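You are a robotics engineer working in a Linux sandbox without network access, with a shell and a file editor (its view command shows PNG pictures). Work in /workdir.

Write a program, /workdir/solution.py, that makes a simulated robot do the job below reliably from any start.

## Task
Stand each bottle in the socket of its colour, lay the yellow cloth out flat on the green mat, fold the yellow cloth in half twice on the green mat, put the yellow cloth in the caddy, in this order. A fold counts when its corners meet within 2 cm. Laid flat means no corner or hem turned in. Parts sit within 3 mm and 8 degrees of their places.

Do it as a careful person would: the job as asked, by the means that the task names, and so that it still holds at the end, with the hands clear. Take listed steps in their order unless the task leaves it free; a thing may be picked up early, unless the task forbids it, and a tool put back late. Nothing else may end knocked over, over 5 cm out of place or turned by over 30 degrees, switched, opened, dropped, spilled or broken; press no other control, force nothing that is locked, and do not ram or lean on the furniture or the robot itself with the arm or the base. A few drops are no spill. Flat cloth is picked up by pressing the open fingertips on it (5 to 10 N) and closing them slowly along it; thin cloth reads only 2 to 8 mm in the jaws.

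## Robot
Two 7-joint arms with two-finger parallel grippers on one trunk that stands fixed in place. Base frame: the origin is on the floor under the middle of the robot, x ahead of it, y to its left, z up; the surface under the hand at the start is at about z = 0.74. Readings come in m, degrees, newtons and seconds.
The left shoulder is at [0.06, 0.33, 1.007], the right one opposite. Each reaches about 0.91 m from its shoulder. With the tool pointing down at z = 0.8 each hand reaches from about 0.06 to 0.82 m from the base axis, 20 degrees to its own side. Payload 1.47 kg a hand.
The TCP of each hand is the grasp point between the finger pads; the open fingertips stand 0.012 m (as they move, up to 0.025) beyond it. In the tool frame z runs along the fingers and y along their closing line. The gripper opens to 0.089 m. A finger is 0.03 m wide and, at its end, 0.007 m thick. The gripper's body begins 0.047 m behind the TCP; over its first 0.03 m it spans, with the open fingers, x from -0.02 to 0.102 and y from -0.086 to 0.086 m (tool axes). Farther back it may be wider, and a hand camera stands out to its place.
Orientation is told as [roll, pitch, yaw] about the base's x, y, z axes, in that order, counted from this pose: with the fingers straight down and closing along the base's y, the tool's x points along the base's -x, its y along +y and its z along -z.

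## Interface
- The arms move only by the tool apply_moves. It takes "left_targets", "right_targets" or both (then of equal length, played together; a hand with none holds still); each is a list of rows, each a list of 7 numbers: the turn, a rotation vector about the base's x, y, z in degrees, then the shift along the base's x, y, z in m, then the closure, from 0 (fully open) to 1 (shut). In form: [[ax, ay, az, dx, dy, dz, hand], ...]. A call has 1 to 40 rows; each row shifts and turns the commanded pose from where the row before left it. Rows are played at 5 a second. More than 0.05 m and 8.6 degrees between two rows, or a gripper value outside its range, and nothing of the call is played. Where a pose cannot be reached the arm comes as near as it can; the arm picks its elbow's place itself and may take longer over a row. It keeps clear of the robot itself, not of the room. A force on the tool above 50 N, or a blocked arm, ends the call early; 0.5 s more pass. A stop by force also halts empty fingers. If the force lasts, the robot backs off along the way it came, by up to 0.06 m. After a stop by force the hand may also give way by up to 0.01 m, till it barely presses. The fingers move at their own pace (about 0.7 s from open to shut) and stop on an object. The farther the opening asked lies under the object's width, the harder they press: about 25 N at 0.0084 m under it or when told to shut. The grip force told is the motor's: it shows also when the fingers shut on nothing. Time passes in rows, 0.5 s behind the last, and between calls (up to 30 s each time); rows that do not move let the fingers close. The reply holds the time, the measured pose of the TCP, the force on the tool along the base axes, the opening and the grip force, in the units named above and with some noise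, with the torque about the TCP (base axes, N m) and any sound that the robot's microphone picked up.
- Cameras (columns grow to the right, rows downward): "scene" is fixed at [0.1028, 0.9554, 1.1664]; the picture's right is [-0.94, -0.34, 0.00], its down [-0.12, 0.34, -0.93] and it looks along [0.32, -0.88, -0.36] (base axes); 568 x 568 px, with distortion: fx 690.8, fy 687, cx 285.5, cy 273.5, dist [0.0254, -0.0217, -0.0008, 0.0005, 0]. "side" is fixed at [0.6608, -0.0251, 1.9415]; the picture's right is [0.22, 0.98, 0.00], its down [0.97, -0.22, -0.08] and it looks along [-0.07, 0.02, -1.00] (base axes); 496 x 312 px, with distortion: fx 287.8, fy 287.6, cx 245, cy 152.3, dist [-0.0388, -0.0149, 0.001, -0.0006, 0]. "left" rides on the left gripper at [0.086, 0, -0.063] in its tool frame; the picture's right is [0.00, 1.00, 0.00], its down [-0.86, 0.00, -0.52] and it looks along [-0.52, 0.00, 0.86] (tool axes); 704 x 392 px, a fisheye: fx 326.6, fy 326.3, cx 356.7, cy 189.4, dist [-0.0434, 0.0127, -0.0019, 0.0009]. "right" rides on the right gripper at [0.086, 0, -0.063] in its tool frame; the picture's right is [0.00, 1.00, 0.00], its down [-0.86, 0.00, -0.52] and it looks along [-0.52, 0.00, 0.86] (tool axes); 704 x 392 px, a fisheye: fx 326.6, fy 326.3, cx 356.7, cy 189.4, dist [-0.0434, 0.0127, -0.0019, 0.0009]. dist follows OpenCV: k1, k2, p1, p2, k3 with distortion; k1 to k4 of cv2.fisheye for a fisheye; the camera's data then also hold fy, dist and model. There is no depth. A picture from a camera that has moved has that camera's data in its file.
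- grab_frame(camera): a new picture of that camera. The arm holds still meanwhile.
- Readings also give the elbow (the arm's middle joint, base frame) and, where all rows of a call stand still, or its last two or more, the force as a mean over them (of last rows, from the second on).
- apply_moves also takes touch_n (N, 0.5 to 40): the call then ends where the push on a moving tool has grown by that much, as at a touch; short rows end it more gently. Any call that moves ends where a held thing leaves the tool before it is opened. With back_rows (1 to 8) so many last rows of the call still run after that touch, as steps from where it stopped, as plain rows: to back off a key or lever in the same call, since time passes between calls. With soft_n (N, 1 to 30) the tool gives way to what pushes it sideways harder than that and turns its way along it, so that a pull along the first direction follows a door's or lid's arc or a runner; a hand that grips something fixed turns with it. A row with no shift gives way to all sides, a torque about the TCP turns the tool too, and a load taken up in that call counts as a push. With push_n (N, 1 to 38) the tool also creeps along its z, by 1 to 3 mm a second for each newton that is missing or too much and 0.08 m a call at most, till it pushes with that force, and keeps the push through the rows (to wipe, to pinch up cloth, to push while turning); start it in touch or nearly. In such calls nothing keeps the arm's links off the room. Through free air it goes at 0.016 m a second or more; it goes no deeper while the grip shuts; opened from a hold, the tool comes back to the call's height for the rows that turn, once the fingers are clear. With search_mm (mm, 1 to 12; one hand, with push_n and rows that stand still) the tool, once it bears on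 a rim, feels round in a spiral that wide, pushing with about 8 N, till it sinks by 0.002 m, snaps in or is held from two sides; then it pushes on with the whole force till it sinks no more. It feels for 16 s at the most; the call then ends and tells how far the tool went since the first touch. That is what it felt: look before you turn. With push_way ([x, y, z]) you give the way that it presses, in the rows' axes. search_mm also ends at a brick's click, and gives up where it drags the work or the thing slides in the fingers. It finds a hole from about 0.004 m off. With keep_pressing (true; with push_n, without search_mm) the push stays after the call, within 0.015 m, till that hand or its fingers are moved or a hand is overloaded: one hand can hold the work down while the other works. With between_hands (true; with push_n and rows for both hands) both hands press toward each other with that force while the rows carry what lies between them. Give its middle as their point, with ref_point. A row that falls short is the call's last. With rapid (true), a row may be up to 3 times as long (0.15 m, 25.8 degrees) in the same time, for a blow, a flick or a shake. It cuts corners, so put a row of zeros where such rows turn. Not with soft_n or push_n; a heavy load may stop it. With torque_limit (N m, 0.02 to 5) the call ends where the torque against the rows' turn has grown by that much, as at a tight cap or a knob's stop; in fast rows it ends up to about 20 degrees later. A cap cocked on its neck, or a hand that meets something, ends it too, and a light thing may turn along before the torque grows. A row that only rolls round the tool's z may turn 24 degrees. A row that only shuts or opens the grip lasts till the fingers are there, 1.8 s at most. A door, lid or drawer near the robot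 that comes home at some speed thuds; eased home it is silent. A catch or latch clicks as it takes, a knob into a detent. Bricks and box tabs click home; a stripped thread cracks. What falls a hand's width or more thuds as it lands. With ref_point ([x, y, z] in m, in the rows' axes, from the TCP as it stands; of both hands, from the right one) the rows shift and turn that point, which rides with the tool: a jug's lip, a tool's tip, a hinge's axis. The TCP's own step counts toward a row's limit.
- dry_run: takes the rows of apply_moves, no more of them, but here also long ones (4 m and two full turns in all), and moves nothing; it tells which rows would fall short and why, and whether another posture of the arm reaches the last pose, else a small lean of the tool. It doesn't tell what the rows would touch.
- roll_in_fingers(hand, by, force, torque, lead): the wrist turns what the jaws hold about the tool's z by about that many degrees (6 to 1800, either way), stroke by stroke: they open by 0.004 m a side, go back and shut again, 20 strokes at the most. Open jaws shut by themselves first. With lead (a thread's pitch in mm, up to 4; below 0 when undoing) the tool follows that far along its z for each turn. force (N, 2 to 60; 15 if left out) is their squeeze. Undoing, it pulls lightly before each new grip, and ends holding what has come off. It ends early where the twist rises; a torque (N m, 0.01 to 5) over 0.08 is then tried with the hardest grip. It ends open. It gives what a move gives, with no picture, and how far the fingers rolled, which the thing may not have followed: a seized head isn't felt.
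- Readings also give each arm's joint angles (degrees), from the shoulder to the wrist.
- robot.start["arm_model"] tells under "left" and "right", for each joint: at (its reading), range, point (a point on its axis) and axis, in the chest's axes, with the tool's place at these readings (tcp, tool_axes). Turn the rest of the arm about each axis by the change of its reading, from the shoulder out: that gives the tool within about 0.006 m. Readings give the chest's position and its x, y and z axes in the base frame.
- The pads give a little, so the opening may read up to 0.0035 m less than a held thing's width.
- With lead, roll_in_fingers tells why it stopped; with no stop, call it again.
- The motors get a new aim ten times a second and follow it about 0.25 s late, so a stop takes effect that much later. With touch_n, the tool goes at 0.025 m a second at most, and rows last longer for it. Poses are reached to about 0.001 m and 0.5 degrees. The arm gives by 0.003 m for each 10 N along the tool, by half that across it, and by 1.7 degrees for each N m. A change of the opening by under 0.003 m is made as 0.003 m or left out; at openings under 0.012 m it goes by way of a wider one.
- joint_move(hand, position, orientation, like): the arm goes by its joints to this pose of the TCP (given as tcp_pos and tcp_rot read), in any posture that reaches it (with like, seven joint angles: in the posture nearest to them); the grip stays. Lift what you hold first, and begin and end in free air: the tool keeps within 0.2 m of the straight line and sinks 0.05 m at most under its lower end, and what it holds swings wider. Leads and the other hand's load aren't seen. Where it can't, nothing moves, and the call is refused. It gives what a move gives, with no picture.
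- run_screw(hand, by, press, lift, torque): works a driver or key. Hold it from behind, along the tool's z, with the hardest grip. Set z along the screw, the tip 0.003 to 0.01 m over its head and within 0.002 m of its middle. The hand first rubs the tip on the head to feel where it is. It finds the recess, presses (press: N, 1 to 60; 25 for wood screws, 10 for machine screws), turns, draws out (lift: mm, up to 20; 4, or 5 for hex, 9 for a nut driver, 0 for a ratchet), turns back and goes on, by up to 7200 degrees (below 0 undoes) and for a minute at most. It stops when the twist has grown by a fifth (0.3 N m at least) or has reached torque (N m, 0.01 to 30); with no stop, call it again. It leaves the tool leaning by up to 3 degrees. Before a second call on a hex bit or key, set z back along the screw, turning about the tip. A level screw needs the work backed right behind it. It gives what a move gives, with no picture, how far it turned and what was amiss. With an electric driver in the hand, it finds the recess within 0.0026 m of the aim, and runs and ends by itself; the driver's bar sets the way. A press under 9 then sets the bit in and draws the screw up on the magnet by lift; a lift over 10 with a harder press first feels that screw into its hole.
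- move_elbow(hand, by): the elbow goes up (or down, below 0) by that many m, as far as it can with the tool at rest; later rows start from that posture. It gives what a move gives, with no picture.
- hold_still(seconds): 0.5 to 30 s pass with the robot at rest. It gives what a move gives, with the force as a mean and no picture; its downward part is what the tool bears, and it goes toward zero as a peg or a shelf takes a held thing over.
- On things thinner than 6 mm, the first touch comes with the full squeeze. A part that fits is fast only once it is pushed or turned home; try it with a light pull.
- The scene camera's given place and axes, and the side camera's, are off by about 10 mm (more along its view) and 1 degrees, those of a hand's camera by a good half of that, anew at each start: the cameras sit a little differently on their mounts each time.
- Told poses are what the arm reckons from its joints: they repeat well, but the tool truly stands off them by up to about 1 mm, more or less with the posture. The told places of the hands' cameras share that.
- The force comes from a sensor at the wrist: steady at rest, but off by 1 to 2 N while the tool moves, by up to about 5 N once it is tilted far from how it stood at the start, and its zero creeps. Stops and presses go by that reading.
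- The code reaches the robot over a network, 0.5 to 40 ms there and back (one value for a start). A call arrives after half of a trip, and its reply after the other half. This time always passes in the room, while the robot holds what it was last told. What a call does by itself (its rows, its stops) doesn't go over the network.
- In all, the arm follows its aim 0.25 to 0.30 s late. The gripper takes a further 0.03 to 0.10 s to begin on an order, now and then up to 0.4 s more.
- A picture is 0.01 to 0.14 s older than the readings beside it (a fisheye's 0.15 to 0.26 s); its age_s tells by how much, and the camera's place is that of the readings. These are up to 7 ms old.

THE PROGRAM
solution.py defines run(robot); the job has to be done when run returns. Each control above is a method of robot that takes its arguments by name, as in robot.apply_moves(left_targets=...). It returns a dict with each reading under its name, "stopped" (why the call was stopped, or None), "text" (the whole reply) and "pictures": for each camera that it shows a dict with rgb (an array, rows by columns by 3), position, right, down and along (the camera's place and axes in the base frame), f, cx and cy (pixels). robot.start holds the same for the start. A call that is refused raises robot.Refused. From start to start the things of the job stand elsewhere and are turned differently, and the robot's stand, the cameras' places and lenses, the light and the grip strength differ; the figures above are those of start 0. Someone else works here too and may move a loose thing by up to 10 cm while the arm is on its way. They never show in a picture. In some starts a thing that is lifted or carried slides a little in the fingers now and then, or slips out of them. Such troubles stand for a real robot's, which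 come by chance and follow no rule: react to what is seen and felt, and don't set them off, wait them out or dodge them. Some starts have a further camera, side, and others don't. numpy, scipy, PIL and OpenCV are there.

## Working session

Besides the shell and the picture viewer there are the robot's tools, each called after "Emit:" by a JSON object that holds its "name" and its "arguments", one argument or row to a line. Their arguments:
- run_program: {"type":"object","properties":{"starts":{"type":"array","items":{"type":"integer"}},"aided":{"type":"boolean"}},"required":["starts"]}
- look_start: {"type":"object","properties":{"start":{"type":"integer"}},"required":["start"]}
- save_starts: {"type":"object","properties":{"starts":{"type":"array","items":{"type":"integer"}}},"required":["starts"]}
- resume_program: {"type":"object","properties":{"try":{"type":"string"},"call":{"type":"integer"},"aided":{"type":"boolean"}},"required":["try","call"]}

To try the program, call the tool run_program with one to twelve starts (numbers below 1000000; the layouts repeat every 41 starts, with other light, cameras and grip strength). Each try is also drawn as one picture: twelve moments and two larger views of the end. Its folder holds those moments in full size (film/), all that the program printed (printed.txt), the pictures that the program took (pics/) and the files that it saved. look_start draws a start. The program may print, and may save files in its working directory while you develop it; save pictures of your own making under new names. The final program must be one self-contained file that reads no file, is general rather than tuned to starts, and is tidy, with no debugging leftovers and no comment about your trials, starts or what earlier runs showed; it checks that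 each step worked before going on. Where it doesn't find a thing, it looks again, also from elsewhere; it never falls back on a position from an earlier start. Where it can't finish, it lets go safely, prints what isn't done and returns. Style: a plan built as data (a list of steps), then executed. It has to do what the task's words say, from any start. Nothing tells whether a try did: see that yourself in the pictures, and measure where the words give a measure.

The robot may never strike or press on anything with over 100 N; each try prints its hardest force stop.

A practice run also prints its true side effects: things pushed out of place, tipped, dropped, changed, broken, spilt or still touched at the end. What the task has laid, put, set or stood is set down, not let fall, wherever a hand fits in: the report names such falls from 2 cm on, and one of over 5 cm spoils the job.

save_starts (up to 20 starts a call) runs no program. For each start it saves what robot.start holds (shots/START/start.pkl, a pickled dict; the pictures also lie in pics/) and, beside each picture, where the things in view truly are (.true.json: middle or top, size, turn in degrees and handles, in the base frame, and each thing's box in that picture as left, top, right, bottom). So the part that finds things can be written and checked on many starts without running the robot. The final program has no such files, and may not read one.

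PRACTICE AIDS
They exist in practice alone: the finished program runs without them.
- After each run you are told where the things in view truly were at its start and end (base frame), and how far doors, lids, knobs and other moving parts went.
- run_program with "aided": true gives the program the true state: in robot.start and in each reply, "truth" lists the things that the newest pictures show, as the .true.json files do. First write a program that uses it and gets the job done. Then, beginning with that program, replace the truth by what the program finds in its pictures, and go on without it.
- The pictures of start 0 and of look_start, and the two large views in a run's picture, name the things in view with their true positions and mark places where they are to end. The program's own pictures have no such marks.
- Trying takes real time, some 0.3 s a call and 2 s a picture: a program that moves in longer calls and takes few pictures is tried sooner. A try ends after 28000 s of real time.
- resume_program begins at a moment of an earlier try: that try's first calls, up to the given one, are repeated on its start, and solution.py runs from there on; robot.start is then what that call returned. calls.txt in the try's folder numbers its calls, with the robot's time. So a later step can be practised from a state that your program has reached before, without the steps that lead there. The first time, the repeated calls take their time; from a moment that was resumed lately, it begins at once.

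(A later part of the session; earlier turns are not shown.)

View /workdir/dev/m1.png

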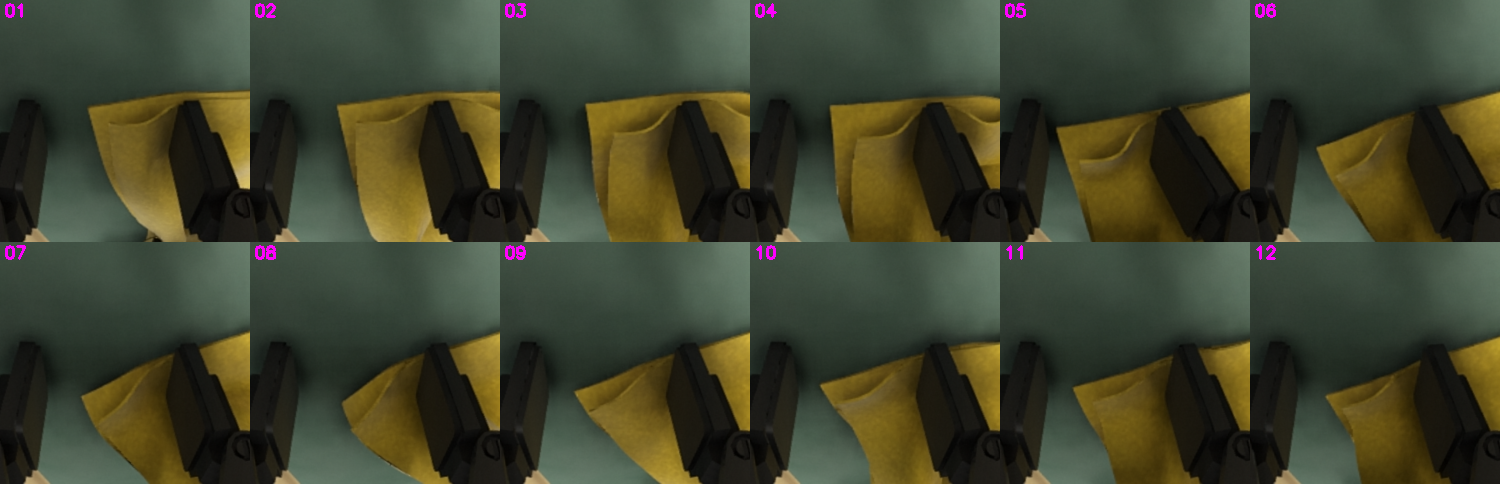

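```bash
cd /workdir/dev; wc -l src/*; cat src/60_fold.py
```

```text
  506 src/10_core.py
  223 src/20_caddy.py
  176 src/25_cloth.py
  114 src/30_job.py
  153 src/40_bottles.py
   74 src/45_room.py
  268 src/50_spread.py
  200 src/60_fold.py
   96 src/65_stow.py
   86 src/70_plan.py
 1896 total


# ---------------------------------------------------------------- folding the cloth

# The ways of the fingertips that pull two hanging halves over the front edge onto the mat: x from it, height, lean.
FIRST_LAY = ((-0.05, 0.16, 0), (-0.05, 0.06, 0), (0.01, 0.04, 20), (0.07, 0.025, 35), (0.195, 0.016, 40))
FLAPS = (0.034, 0.037, 0.032)               # how much of the strip's end stands up between the fingers, try by try
FOLD_PINCH = 0.05                           # the opening that rucks up the folded edge
TWO_LAYERS = 0.0019                         # the least that the jaws read on them
INSET = 0.015                               # from the strip's sides to the fingers' middles
STRIP_AXIS = -17.0                          # so turned, the strip's corners are within both hands' reach
PRESSING = dict(push_n=7.5, push_way=[0, 0, -1])


def midline(cloth):
    """The middles of the right and the left side of the cloth's box."""
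    box = cloth.box()
    middles = (box + np.roll(box, 1, axis=0)) / 2
    right = np.argmin(middles[:, 1])
    return middles[right], middles[right - 2]


def leave_fold(job, hands, gap, back):
    """Opens with the lower finger staying where it is, and draws the fingers out from the fold."""
    arms, ways = job.arms, {}
    job.folded = True
    for hand in hands:
        pose = arms.pose(hand)
        rising = pose.axes[:, 1] * np.sign(pose.axes[2, 1])
        ways[hand] = pose.shifted(rising * gap / 2, gap=gap)
    arms.play({h: [[0, 0, 0, *(p.tip - arms.pose(h).tip) / 2, gap]] * 2 for h, p in ways.items()})
    arms.go({h: [reachable(h, p.shifted(vec(*-back * unit(p.lean), rise))) for rise in (0.005, 0.08)]
             for h, p in ways.items()}, step=0.03)


def fold_first(job):
    """Lifts the cloth by both ends of its midline and pulls the two halves onto the mat together."""
    arms, near, points = job.arms, job.mat[0][0], obstacles(job)
    right, left = midline(job.cloth)
    way = unit(left - right)
    pinch(job, {"left": pinch_pose("left", left - 0.025 * way, bearing(way), 0.05, points),
                "right": pinch_pose("right", right + 0.025 * way, bearing(way) - 180, 0.05, points)})
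    span = norm(arms.pose("left").tip[:2] - arms.pose("right").tip[:2]) - 0.002
    yaws = {h: 90.0 * SIDE[h] for h in HANDS}
    carry(job, [between_hands(yaws, *(left + right) / 2, span, 0.16)], step=0.025)
    job.aim = vec(near + 0.12, lane(job))
    carry(job, [between_hands(yaws, near + x, lane(job), span, height, lean=lean) for x, height, lean in FIRST_LAY], step=0.025)
    leave_fold(job, HANDS, 0.024, 0.035)


class Strip:
    """The once folded cloth, and the hands' poses along its two sides."""

    def __init__(self, box):
        sides = box - np.roll(box, 1, axis=0)
        self.axis = (bearing(max(sides, key=norm)) + 60) % 180 - 60
        self.way, self.middle, self.box = heading(self.axis), box.mean(axis=0), box
        self.side = across(self.way)
        near_left, near_right, far_right, far_left = np.roll(box, -np.argmax(box @ (self.side - self.way)), axis=0)
        self.near, self.far = {"left": near_left, "right": near_right}, {"left": far_left, "right": far_right}

    def length(self, hand):
        return norm(self.far[hand] - self.near[hand])

    def pose(self, hand, along, height=0.0, inward=0.0, roll=2.0):
        """The shut hand that far along its side, its fingers leaning inward by roll."""
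        toward_middle = -SIDE[hand] * self.side
        xy = self.near[hand] + along * unit(self.far[hand] - self.near[hand]) + (INSET + inward) * toward_middle
        return Pose(at(xy, height), self.axis + 270 * SIDE[hand], roll * toward_middle, 0.0)

    def gathering(self, hand, along, gap, pitch, **changes):
        """The hand's way from that opening to shut, with its far finger staying that far along its side."""
        shut = self.pose(hand, along, **changes)
        return [shut.shifted(np.append(-g / 2 * self.way, 0), gap=g, lean=shut.lean + pitch * self.way) for g in closing(gap)]

    def room(self, job):
        """By how much it is on the mat, clear of other things and within reach; at its far end the hands may lean."""
        near = {hand: self.gathering(hand, FLAPS[0], FOLD_PINCH, 0)[0] for hand in HANDS}
        far = self.pose("right", self.length("right") - FLAPS[0])
        beyond = abs(turned(job.jersey - self.middle, -self.axis)) - (CLOTH / 2, CLOTH / 4)
        past_trunk = near["right"].tip @ (0.5, -0.5, 0) + 0.017
        return min(*(slack(hand, pose) - 0.002 for hand, pose in near.items()), (slack("right", far) + 0.09) / 2, past_trunk,
                   *(clearance(reachable("right", pose), bottle_points(job.bottles)) - 0.012 for pose in (near["right"], far)),
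                   (self.box - job.mat[0]).min() - 0.002, (job.mat[1] - self.box).min() - 0.002,
                   beyond.max(axis=1).min(initial=1) - 0.008)


def best_strip(job):
    """Where the strip would have the most room, lying lengthwise."""
    box = vec(job.mat[0][0], job.mat[1][1]) + turned(CLOTH / 4 * vec((-2, 1), (-2, -1), (2, -1), (2, 1)), STRIP_AXIS)
    strips = (Strip(box + (x, -y)) for x in np.arange(0.18, 0.24, 0.005) for y in np.arange(0.14, 0.25, 0.01))
    return max(strips, key=lambda strip: strip.room(job))


def turn_strip(job):
    """Presses the open hand on the folded strip and turns it lengthwise, with its open side to the left."""
    strip, goal = Strip(job.cloth.box()), best_strip(job)
    swing, job.aim = 1.03 * (strip.axis - STRIP_AXIS), goal.middle
    start = Pose(at(strip.middle, -0.012), 180 + swing / 2, gap=OPEN)
    end = Pose(at(goal.middle, -0.012), 180 - swing / 2, gap=OPEN)
    job.rest("right")
    press(job, {"left": start}, 4, [{"left": end}])
    job.arms.follow({"left": [start, *between(start, end, rows_needed(start, end, 0.006, 4.5))]}, push_n=4, push_way=[0, 0, -1])


def lies_lengthwise(job):
    strip = Strip(job.cloth.box())
    return folded_once(job) and -23 < strip.axis < -10 and strip.room(job) > min(best_strip(job).room(job) - 0.012, 0)


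def closing(gap):
    return (*np.arange(gap, 0.011, -0.004), 0.0)


def grip_strip(job, strip, flap):
    """Takes both near corners by their faces: one hand pins a corner, the other peels the end up, and the first one shuts."""
    arms = job.arms
    pins = {hand: strip.gathering(hand, flap, flap + 0.016, 1.6) for hand in HANDS}
    ruck = strip.gathering("right", FOLD_PINCH + 0.004, FOLD_PINCH, 0.0, inward=-0.002, roll=0.0)
    peels = {"right": [{"right": strip.pose("right", flap + ahead, height, inward, 18)}
                       for ahead, height, inward in ((0.02, 0.03, 0.006), (0.045, 0.06, 0.028))],
             "left": [{"left": strip.pose("left", flap + ahead, height, inward, 300 * height)}
                      for ahead, height, inward in ((0.0, 0.03, 0.005), (0.035, 0.055, 0.028))]}

    def put_back(hand, path):
        carry(job, [peels[hand][0], {hand: path[-1].shifted(0.004 * UP)}], step=0.012)
        arms.follow({hand: path[::-1]}, **PRESSING)

    press(job, {"left": pins["left"][0], "right": ruck[0]}, 7.5, fold_stations(strip, flap))
    arms.follow({"right": ruck}, **PRESSING)
    carry(job, peels["right"], step=0.012, rest=1)
    arms.follow({"left": pins["left"]}, **PRESSING)
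    put_back("right", ruck)
    arms.go({"right": [ruck[0].shifted(0.02 * UP), pins["right"][0].shifted(0.02 * UP)]})
    touch_down(job, {"right": pins["right"][0]}, 7.5)
    carry(job, peels["left"], step=0.012, rest=2)
    if yellow_share(arms.look("left"), strip.near["left"] + 0.01 * (strip.way - strip.side), 0.012) < 0.3:
        arms.follow({"right": pins["right"]}, **PRESSING)
    if not (arms.holds("right") and arms.gap("right") > TWO_LAYERS):
        put_back("left", pins["left"])
        raise Trouble("the fingers did not get both layers")


def fold_stations(strip, flap):
    """The hands' way over the strip's middle to its far end; a little short and to the right, to be evened out."""
    stations = []
    for angle in (140, 115, 90, 60, 35, 15, 0):
        swing = heading(angle) * (0.48 + 0.5 / abs(heading(angle)).sum() if angle else 1)
        stations.append({h: strip.pose(h, strip.length(h) / 2 + swing[0] * (strip.length(h) / 2 - flap),
                                       0.007 + swing[1] * (strip.length(h) / 2 - flap), 0.003 * SIDE[h]) for h in HANDS})
    return stations


def fold_second(job):
    """Takes the strip by its near corners and lays them on the far ones."""
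    arms, strip, flap = job.arms, Strip(job.cloth.box()), FLAPS[job.pinches % len(FLAPS)]
    job.pinches, job.evened, job.loose = job.pinches + 1, False, strip.axis + 45
    grip_strip(job, strip, flap)
    job.aim = strip.middle + CLOTH / 4 * strip.way
    carry(job, fold_stations(strip, flap), step=0.015)
    gap = flap + 0.014
    arms.play({h: [[0, 0, 0, *(gap / 8 * strip.way), 0.001, gap]] * 4 for h in HANDS})
    arms.go({h: reachable(h, arms.pose(h).shifted(0.06 * UP)) for h in HANDS}, step=0.015)


def even_out(job):
    """On both sides of the loose corner, one finger pins the edge that stands out, and the other slides the upper layers up to it."""
    arms, box, job.evened = job.arms, job.cloth.box(), True
    k = np.argmax(box @ (1, 1))
    ways = sorted((unit(box[k] - box[k - 1]), unit(box[k] - box[k - 3])), key=lambda way: -way[0])
    iron(job, box[k], 0.02)
    for out, aside in (ways, ways[::-1]):
        spot = box[k] - 0.025 * aside
        edge = max((job.cloth.outline - spot)[abs((job.cloth.outline - spot) @ aside) < 0.01] @ out)
        shut = Pose(at(spot + (edge - 0.008) * out, 0.003), bearing(out) % 180 + 90, -3 * out)
        path = [shut.shifted(np.append(-gap / 2 * out, 0), gap=gap) for gap in np.linspace(0.031, 0.013, 5)]
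        press(job, {"left": path[0]}, 5)
        arms.follow({"left": path}, rest=1, push_n=5, push_way=[0, 0, -1])
        arms.go({"left": arms.pose("left").shifted(0.04 * UP)}, step=0.01)


def folded_once(job):
    return on_mat(job) and job.cloth.fits(CLOTH / 2, CLOTH, 0.012, np.array([0.012, 0.012, 0.018, 0.018]), 0.012)


def neat_quarter(job):
    """Whether the cloth is a smooth square of half its size. The more often it was folded anew, the less is asked."""
    ease = 0.0005 * job.fresh_starts
    return (job.cloth.fits(CLOTH / 2, CLOTH / 2, 0.013 + ease, 0.018 + ease, 0.013 + ease)
            and job.cloth.creases() < 0.00035 + 0.07 * ease)


def folded_twice(job):
    beside_caddy = job.cloth.middle[1] > caddy_corners(job.caddy)[:, 1].max()
    return job.evened and on_mat(job) and beside_caddy and neat_quarter(job)


def quartered(job):
    """Whether the cloth is folded twice, or near enough to be evened out."""
    return folded_twice(job) if job.evened else job.cloth.fits(CLOTH / 2, CLOTH / 2, 0.02, 0.03, 0.025)
```

```bash
cd /workdir/dev; cat src/65_stow.py src/70_plan.py src/30_job.py
```

```text
# ---------------------------------------------------------------- into the caddy

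TABLE_EDGE = 0.02                           # how far before the mat it runs
DIAGONAL = 0.224                            # of the folded cloth
JUT, JUT_Y = 0.025, 0.53                    # how far, and where, its loose corner is to stand out over that edge
# The lower fingertip's way under that corner: from just before the table's edge, height, opening.
CORNER_SCOOP = ((-0.035, 0.05, 0.074), (-0.035, -0.034, 0.074), (0.0, -0.034, 0.074), (0.0, -0.012, 0.062), (-0.004, 0.009, 0.05),
                (0.012, 0.008, 0.05), (0.012, 0.008, 0.016))
# The fingertips' way that lays the hanging cloth down along the tray's diagonal: from its middle, height, share of the lean.
TRAY_LAY = ((0.098, 0.34, 0.0), (0.098, 0.202, 0.0), (0.06, 0.17, 0.2), (0.0, 0.115, 0.5), (-0.055, 0.06, 0.8), (-0.094, 0.012, 1.0))


def loose_corner(job):
    """Where the folded cloth's four corners would lie if they did not droop, and the way from there to its middle."""
    box = job.cloth.box()
    k = np.argmin(box @ heading(job.loose))
    outward = unit(unit(box[k - 1] - box[k]) + unit(box[k - 3] - box[k]))
    return box[k] + DIAGONAL * outward, -outward


def slide_to_edge(job):
    """Presses the open hand on the folded cloth and slides it until its loose corner juts over the table's edge."""
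    (corner, way), near = loose_corner(job), job.mat[0][0]
    middle, swing = corner + DIAGONAL / 2 * way, wrap(-45 - bearing(way))
    job.aim = vec(near - TABLE_EDGE - JUT, JUT_Y) + DIAGONAL / 2 * heading(-45)
    spots = (middle, (near + 0.12, lane(job)), job.aim) if abs(swing) > 45 else (middle, job.aim)
    way = [reachable("left", Pose(at(xy, -0.012), 180 - 1.03 * swing * (k == 0), gap=OPEN)) for k, xy in enumerate(spots)]
    job.rest("right")
    press(job, {"left": way[0]}, 3, [{"left": pose} for pose in way[1:]])
    job.loose = 135.0
    path = [pose for a, b in zip(way, way[1:]) for pose in between(a, b, rows_needed(a, b, 0.01, 4.5))]
    job.arms.follow({"left": [way[0], *path]}, push_n=3, push_way=[0, 0, -1])


def juts_out(job):
    corner, way = loose_corner(job)
    miss = abs(corner - (job.mat[0][0] - TABLE_EDGE - JUT, JUT_Y))
    return (miss < (0.007, 0.03)).all() and abs(bearing(way) + 45) < 8 and job.cloth.fits(CLOTH / 2, CLOTH / 2, 0.035, 0.025, 0.025)


def take_corner(job):
    """Brings the lower finger up under the jutting corner, slides it on over the table, and shuts on all four layers."""
    arms, way, lean = job.arms, heading(-35), 56
    rising = vec(*np.cos(np.radians(lean)) * way, np.sin(np.radians(lean)))
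    spot, poses = vec(job.mat[0][0] - TABLE_EDGE - 0.012, loose_corner(job)[0][1] - 0.019), []
    for ahead, height, gap in CORNER_SCOOP:
        pose = Pose(at(spot + ahead * way, height) + gap / 2 * rising, bearing(way) + 270, lean * way, gap)
        poses.append(pose.shifted(0.013 * (gap / OPEN) ** 2 * pose.axes[:, 2]))
    job.rest("right")
    job.rise("left")
    arms.travel({"left": poses[0].shifted(0.05 * UP)})
    arms.tuck("left", poses)
    arms.go({"left": poses[0]})
    arms.go({"left": poses[1:3]}, step=0.006, touch_n=6)
    arms.go({"left": poses[3:]}, step=0.006)
    arms.set_gap(["left"], 0.0)


def tray_way(job):
    """The left hand's poses that lay the cloth along the tray's diagonal, ending as leaning as there is room for."""
    points, options = obstacles(job), []
    for diagonal in job.caddy[2] + np.arange(45, 360, 90):
        way, yaw = heading(diagonal), (diagonal + 90 - 80) % 180 + 80
        for lean in (32, 24, 16, 8, 0):
            poses = [Pose(at(job.caddy[:2] + along * way, FLOOR + height), yaw, share * lean * way, 0.02) for along, height, share in TRAY_LAY]
            room = min(slack("left", poses[-1]), *(clearance(reachable("left", pose), points) for pose in poses[-2:]))
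            options.append((min(room, 0.003) + 1e-5 * lean, poses))
    return max(options, key=lambda option: option[0])[1]


def stow(job):
    """Lifts the cloth by its four corners, so that they stay together, and lays it in the tray."""
    arms = job.arms
    job.look_at_caddy("left")
    laying, (corner, way) = tray_way(job), loose_corner(job)
    take_corner(job)
    job.aim, yaw = job.caddy[:2], arms.pose("left").yaw
    lifting = [Pose(at(corner + ahead * way, height), yaw, lean * way)
               for ahead, height, lean in ((0.045, 0.05, 40), (0.1, 0.125, 20), (0.17, 0.2, 0), (0.2, 0.36, 0))]
    carry(job, [{"left": pose} for pose in lifting], step=0.02)
    arms.travel({"left": reachable("left", replace(laying[0], gap=0.0))})
    arms.tuck("left", [reachable("left", pose) for pose in laying], stray=0.03)
    carry(job, [{"left": laying[0]}], rest=3)
    carry(job, [{"left": pose} for pose in laying[1:]], step=0.015)
    pose = arms.pose("left")
    ahead = pose.axes[:, 1] * np.sign(pose.axes[:2, 1] @ (job.caddy[:2] - pose.tip[:2]))
    arms.play({"left": [[0, 0, 0, *(0.005 * ahead), 0.02]] * 2})
    pose = arms.pose("left")
    arms.go({"left": [pose.shifted(-0.04 * pose.axes[:, 2]), above("left", pose.shifted(-0.04 * pose.axes[:, 2]))]}, step=0.012)


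def stowed(job):
    inside = abs(turned(job.cloth.outline - job.caddy[:2], -job.caddy[2])) < TRAY + 0.008
    return inside.all() and neat_quarter(job)


# ---------------------------------------------------------------- the plan

@dataclass(frozen=True)
class Step:
    name: str
    do: Callable                            # one try at it
    done: Callable                          # whether it has worked, by what was last seen
    tries: int


PLAN = (
    Step("stand each bottle in its socket", stand_bottle, bottles_stand, 24),
    Step("make room for the cloth", make_room, has_room, 5),
    Step("lay the cloth out flat", flatten, lies_flat, 70),
    Step("pull the cloth square", pull_square, lies_square, 30),
    Step("fold the cloth in half", fold_first, folded_once, 12),
    Step("turn the folded strip", turn_strip, lies_lengthwise, 24),
    Step("fold the cloth in half again", fold_second, quartered, 18),
    Step("even out the corners", even_out, folded_twice, 12),
    Step("put the cloth in the caddy", stow, stowed, 15),
    Step("put the caddy back in its place", put_caddy_back, caddy_is_back, 5),
)


def let_go_safely(job, failures):
    """Sets down what the hands hold and takes them up."""
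    arms = job.arms
    last = next((h for h in HANDS if arms.holds(h)), "left")
    for hand in (OTHER[last], last):
        pose = arms.pose(hand)
        with suppress(*failures):
            if hand == last and arms.holds(hand):
                if arms.gap(hand) > 0.018:
                    arms.go({hand: replace(pose, tip=at(pose.tip, RIM))}, step=0.005, touch_n=4)
                elif pose.tip[2] > TABLE + 0.04:
                    job.rest(OTHER[hand])
                    drape(job, hand)
        with suppress(*failures):
            if arms.asked_gap[hand] == 0:
                arms.set_gap([hand], min(arms.gap(hand) + 0.02, OPEN), rest=1)
            job.rise(hand)


def look_over(job, failures):
    """Looks for what is not known, and at the cloth once the bottles stand. Tells whether all was found."""
    for _ in range(4):
        try:
            if len(job.bottles) < len(BOTTLES):
                survey(job)
            if bottles_stand(job):
                job.look_at_cloth()
            return True
        except failures as trouble:
            print(f"Looking again: {trouble}")
            let_go_safely(job, failures)
    return False


def next_step(job, index):
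    """Goes on past the steps that have worked, or back to one whose result is gone."""
    if not bottles_stand(job):
        return 0
    while index < len(PLAN) and PLAN[index].done(job):
        index += 1
    while 0 < index < len(PLAN) and not PLAN[index - 1].done(job):
        index -= 1
    return index


def run(robot):
    job, failures = Job(robot), (Trouble, robot.Refused)
    index, tries = 0, Counter()
    while look_over(job, failures):
        index = next_step(job, index)
        if index == len(PLAN) or tries[index] == PLAN[index].tries:
            break
        tries[index] += 1
        try:
            PLAN[index].do(job)
        except failures as trouble:
            print(f"Trouble at '{PLAN[index].name}': {trouble}")
            let_go_safely(job, failures)
    for step in PLAN[index:]:
        print(f"Not done: {step.name}")


# ---------------------------------------------------------------- the job

OWN_SIDE = {"left": (0.0, 0.6), "right": (-0.3, 0.15)}     # the y's at which a hand clears the resting one
OUTLOOKS = ((0.0, 0.0), (-0.06, -0.06), (0.05, 0.05))       # where to look from next, when a look has not done


def above(hand, pose, height=HOVER):
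    return reachable(hand, replace(pose, tip=at(pose.tip, height)))


class Job:
    """What is known of the table, and the hands that work on it."""

    def __init__(self, robot):
        self.arms = Arms(robot)
        self.mat = None
        self.caddy = None
        self.home = None                    # where the caddy stood before it was slid aside
        self.bottles = {}
        self.cloth = None
        self.jersey = np.zeros((0, 2))      # spots of the red jersey that lies on the mat too
        self.aim = None                     # where the cloth is to be looked for
        self.surveys = 0
        self.spreads = []                   # the cloth's area before each spreading
        self.laid_by = []                   # where the hands let go of it after the last one
        self.touch_ups = 0                  # how often it has been smoothed since
        self.pulls = 0                      # how often it has been pulled square since
        self.folded = False                 # whether it has been laid down folded
        self.fresh_starts = 0               # how often it has been unfolded again
        self.pinches = 0                    # how often the strip has been pinched for the second fold
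        self.evened = False                 # whether the corners have been evened out since
        self.loose = 0.0                    # the bearing of those corners from the folded cloth's middle

    def rest_pose(self, hand):
        tip = vec(0.36, 0.46, 0.98) if hand == "left" else vec(0.27, -0.32, 1.0)
        return Pose(tip, 180.0 * SIDE[hand], vec(0, 0), OPEN)

    def rise(self, *hands, height=0.2):
        poses = {h: self.arms.pose(h) for h in hands}
        low = {h: above(h, p, height) for h, p in poses.items() if p.tip[2] < TABLE + height - 0.005}
        if low:
            self.arms.travel(low)

    def rest(self, hand):
        if norm(self.arms.pose(hand).tip - self.rest_pose(hand).tip) > 0.02:
            self.rise(hand)
            self.arms.travel({hand: self.rest_pose(hand)})

    def look_from(self, hand, xy, height=0.2, yaw=180.0):
        self.rest(OTHER[hand])
        self.rise(hand)
        pose = self.arms.viewpoint(hand, xy, height, yaw * SIDE[hand])
        pose.tip[1] = np.clip(pose.tip[1], *OWN_SIDE[hand])
        self.arms.travel({hand: reachable(hand, pose)}, rest=2)
        return self.arms.look(hand)

    def look_with_both(self, xy, apart, gap):
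        self.rise(*HANDS)
        self.arms.travel({h: self.arms.viewpoint(h, xy + vec(0, SIDE[h] * apart / 2), 0.32, 180.0 * SIDE[h], gap=gap)
                          for h in HANDS}, rest=2)
        return [self.arms.look(h) for h in HANDS]

    def look_at_caddy(self, hand):
        """Looks where the caddy is by now and which bottles stand in their sockets."""
        self.bottles = {}
        views = [self.look_from(hand, in_caddy(self.caddy, (0.04, -0.04)), yaw=yaw) for yaw in (150, 220)]
        caddy, edges = fit_caddy(views, self.caddy)
        if edges < 120:
            raise Trouble("the caddy is not where it was")
        places = {bottle: fit_bottle(views, bottle, in_caddy(caddy, bottle.socket)) for bottle in BOTTLES}
        self.caddy, self.bottles = caddy, {bottle: xy for bottle, (xy, share) in places.items() if share > 0.35}

    def look_at_cloth(self):
        """Looks at the cloth from both hands, again and from elsewhere until all of it shows."""
        xy, self.cloth = self.mat[0] + (0.2, MAT[1] - 0.2) if self.aim is None else self.aim, None
        for aside in (*OUTLOOKS, (0.0, -0.25), (0.0, 0.0)):
            cloth = Cloth(self.look_with_both(np.clip(xy + aside, (0.34, -0.05), (0.6, 0.4)), 0.34, 0.014), self.mat)
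            if len(cloth.jersey) > max(40, 0.7 * len(self.jersey)):
                self.jersey = cloth.jersey
            if cloth.found:
                self.cloth = cloth
                self.aim = xy = cloth.middle
                if cloth.whole:
                    break
        if not self.cloth:
            raise Trouble("the cloth is not to be seen")


def survey(job):
    """Finds the mat, the caddy and the bottles, and sets the hands' cameras right by the caddy's rings."""
    aside = vec(*OUTLOOKS[job.surveys % len(OUTLOOKS)])
    job.surveys += 1
    job.bottles, job.arms.gains = {}, {}
    views = job.look_with_both(vec(0.52, 0.05) + aside, 0.4, OPEN)
    guesses = [caddy for caddy in (job.caddy, spot_caddy(views)) if caddy is not None]
    job.caddy = None
    if not guesses:
        raise Trouble("the caddy is not to be seen")
    caddy, _ = max((fit_caddy(views, guess) for guess in guesses), key=lambda fit: fit[1])
    middle = in_caddy(caddy, (0.04, -0.04)) + aside / 2
    for hand in HANDS[::-1]:
        for yaw, outward in ((250, 0.06), (165, 0.0), (85, 0.0)):
            views.append(job.look_from(hand, middle + vec(0, outward * SIDE[hand]), yaw=yaw))
    caddy, edges = fit_caddy(views, caddy, list(job.arms.mount.values()))
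    job.mat = find_mat(views[:2])
    if edges < 600 or job.mat is None:
        job.arms.mount = {hand: np.zeros(6) for hand in HANDS}
        raise Trouble("the caddy or the mat is not to be seen")
    job.caddy = caddy
    job.bottles = find_bottles(views[2:], caddy[:2], 0.3)
    if len(job.bottles) < len(BOTTLES):
        raise Trouble("a bottle is not to be seen")
```

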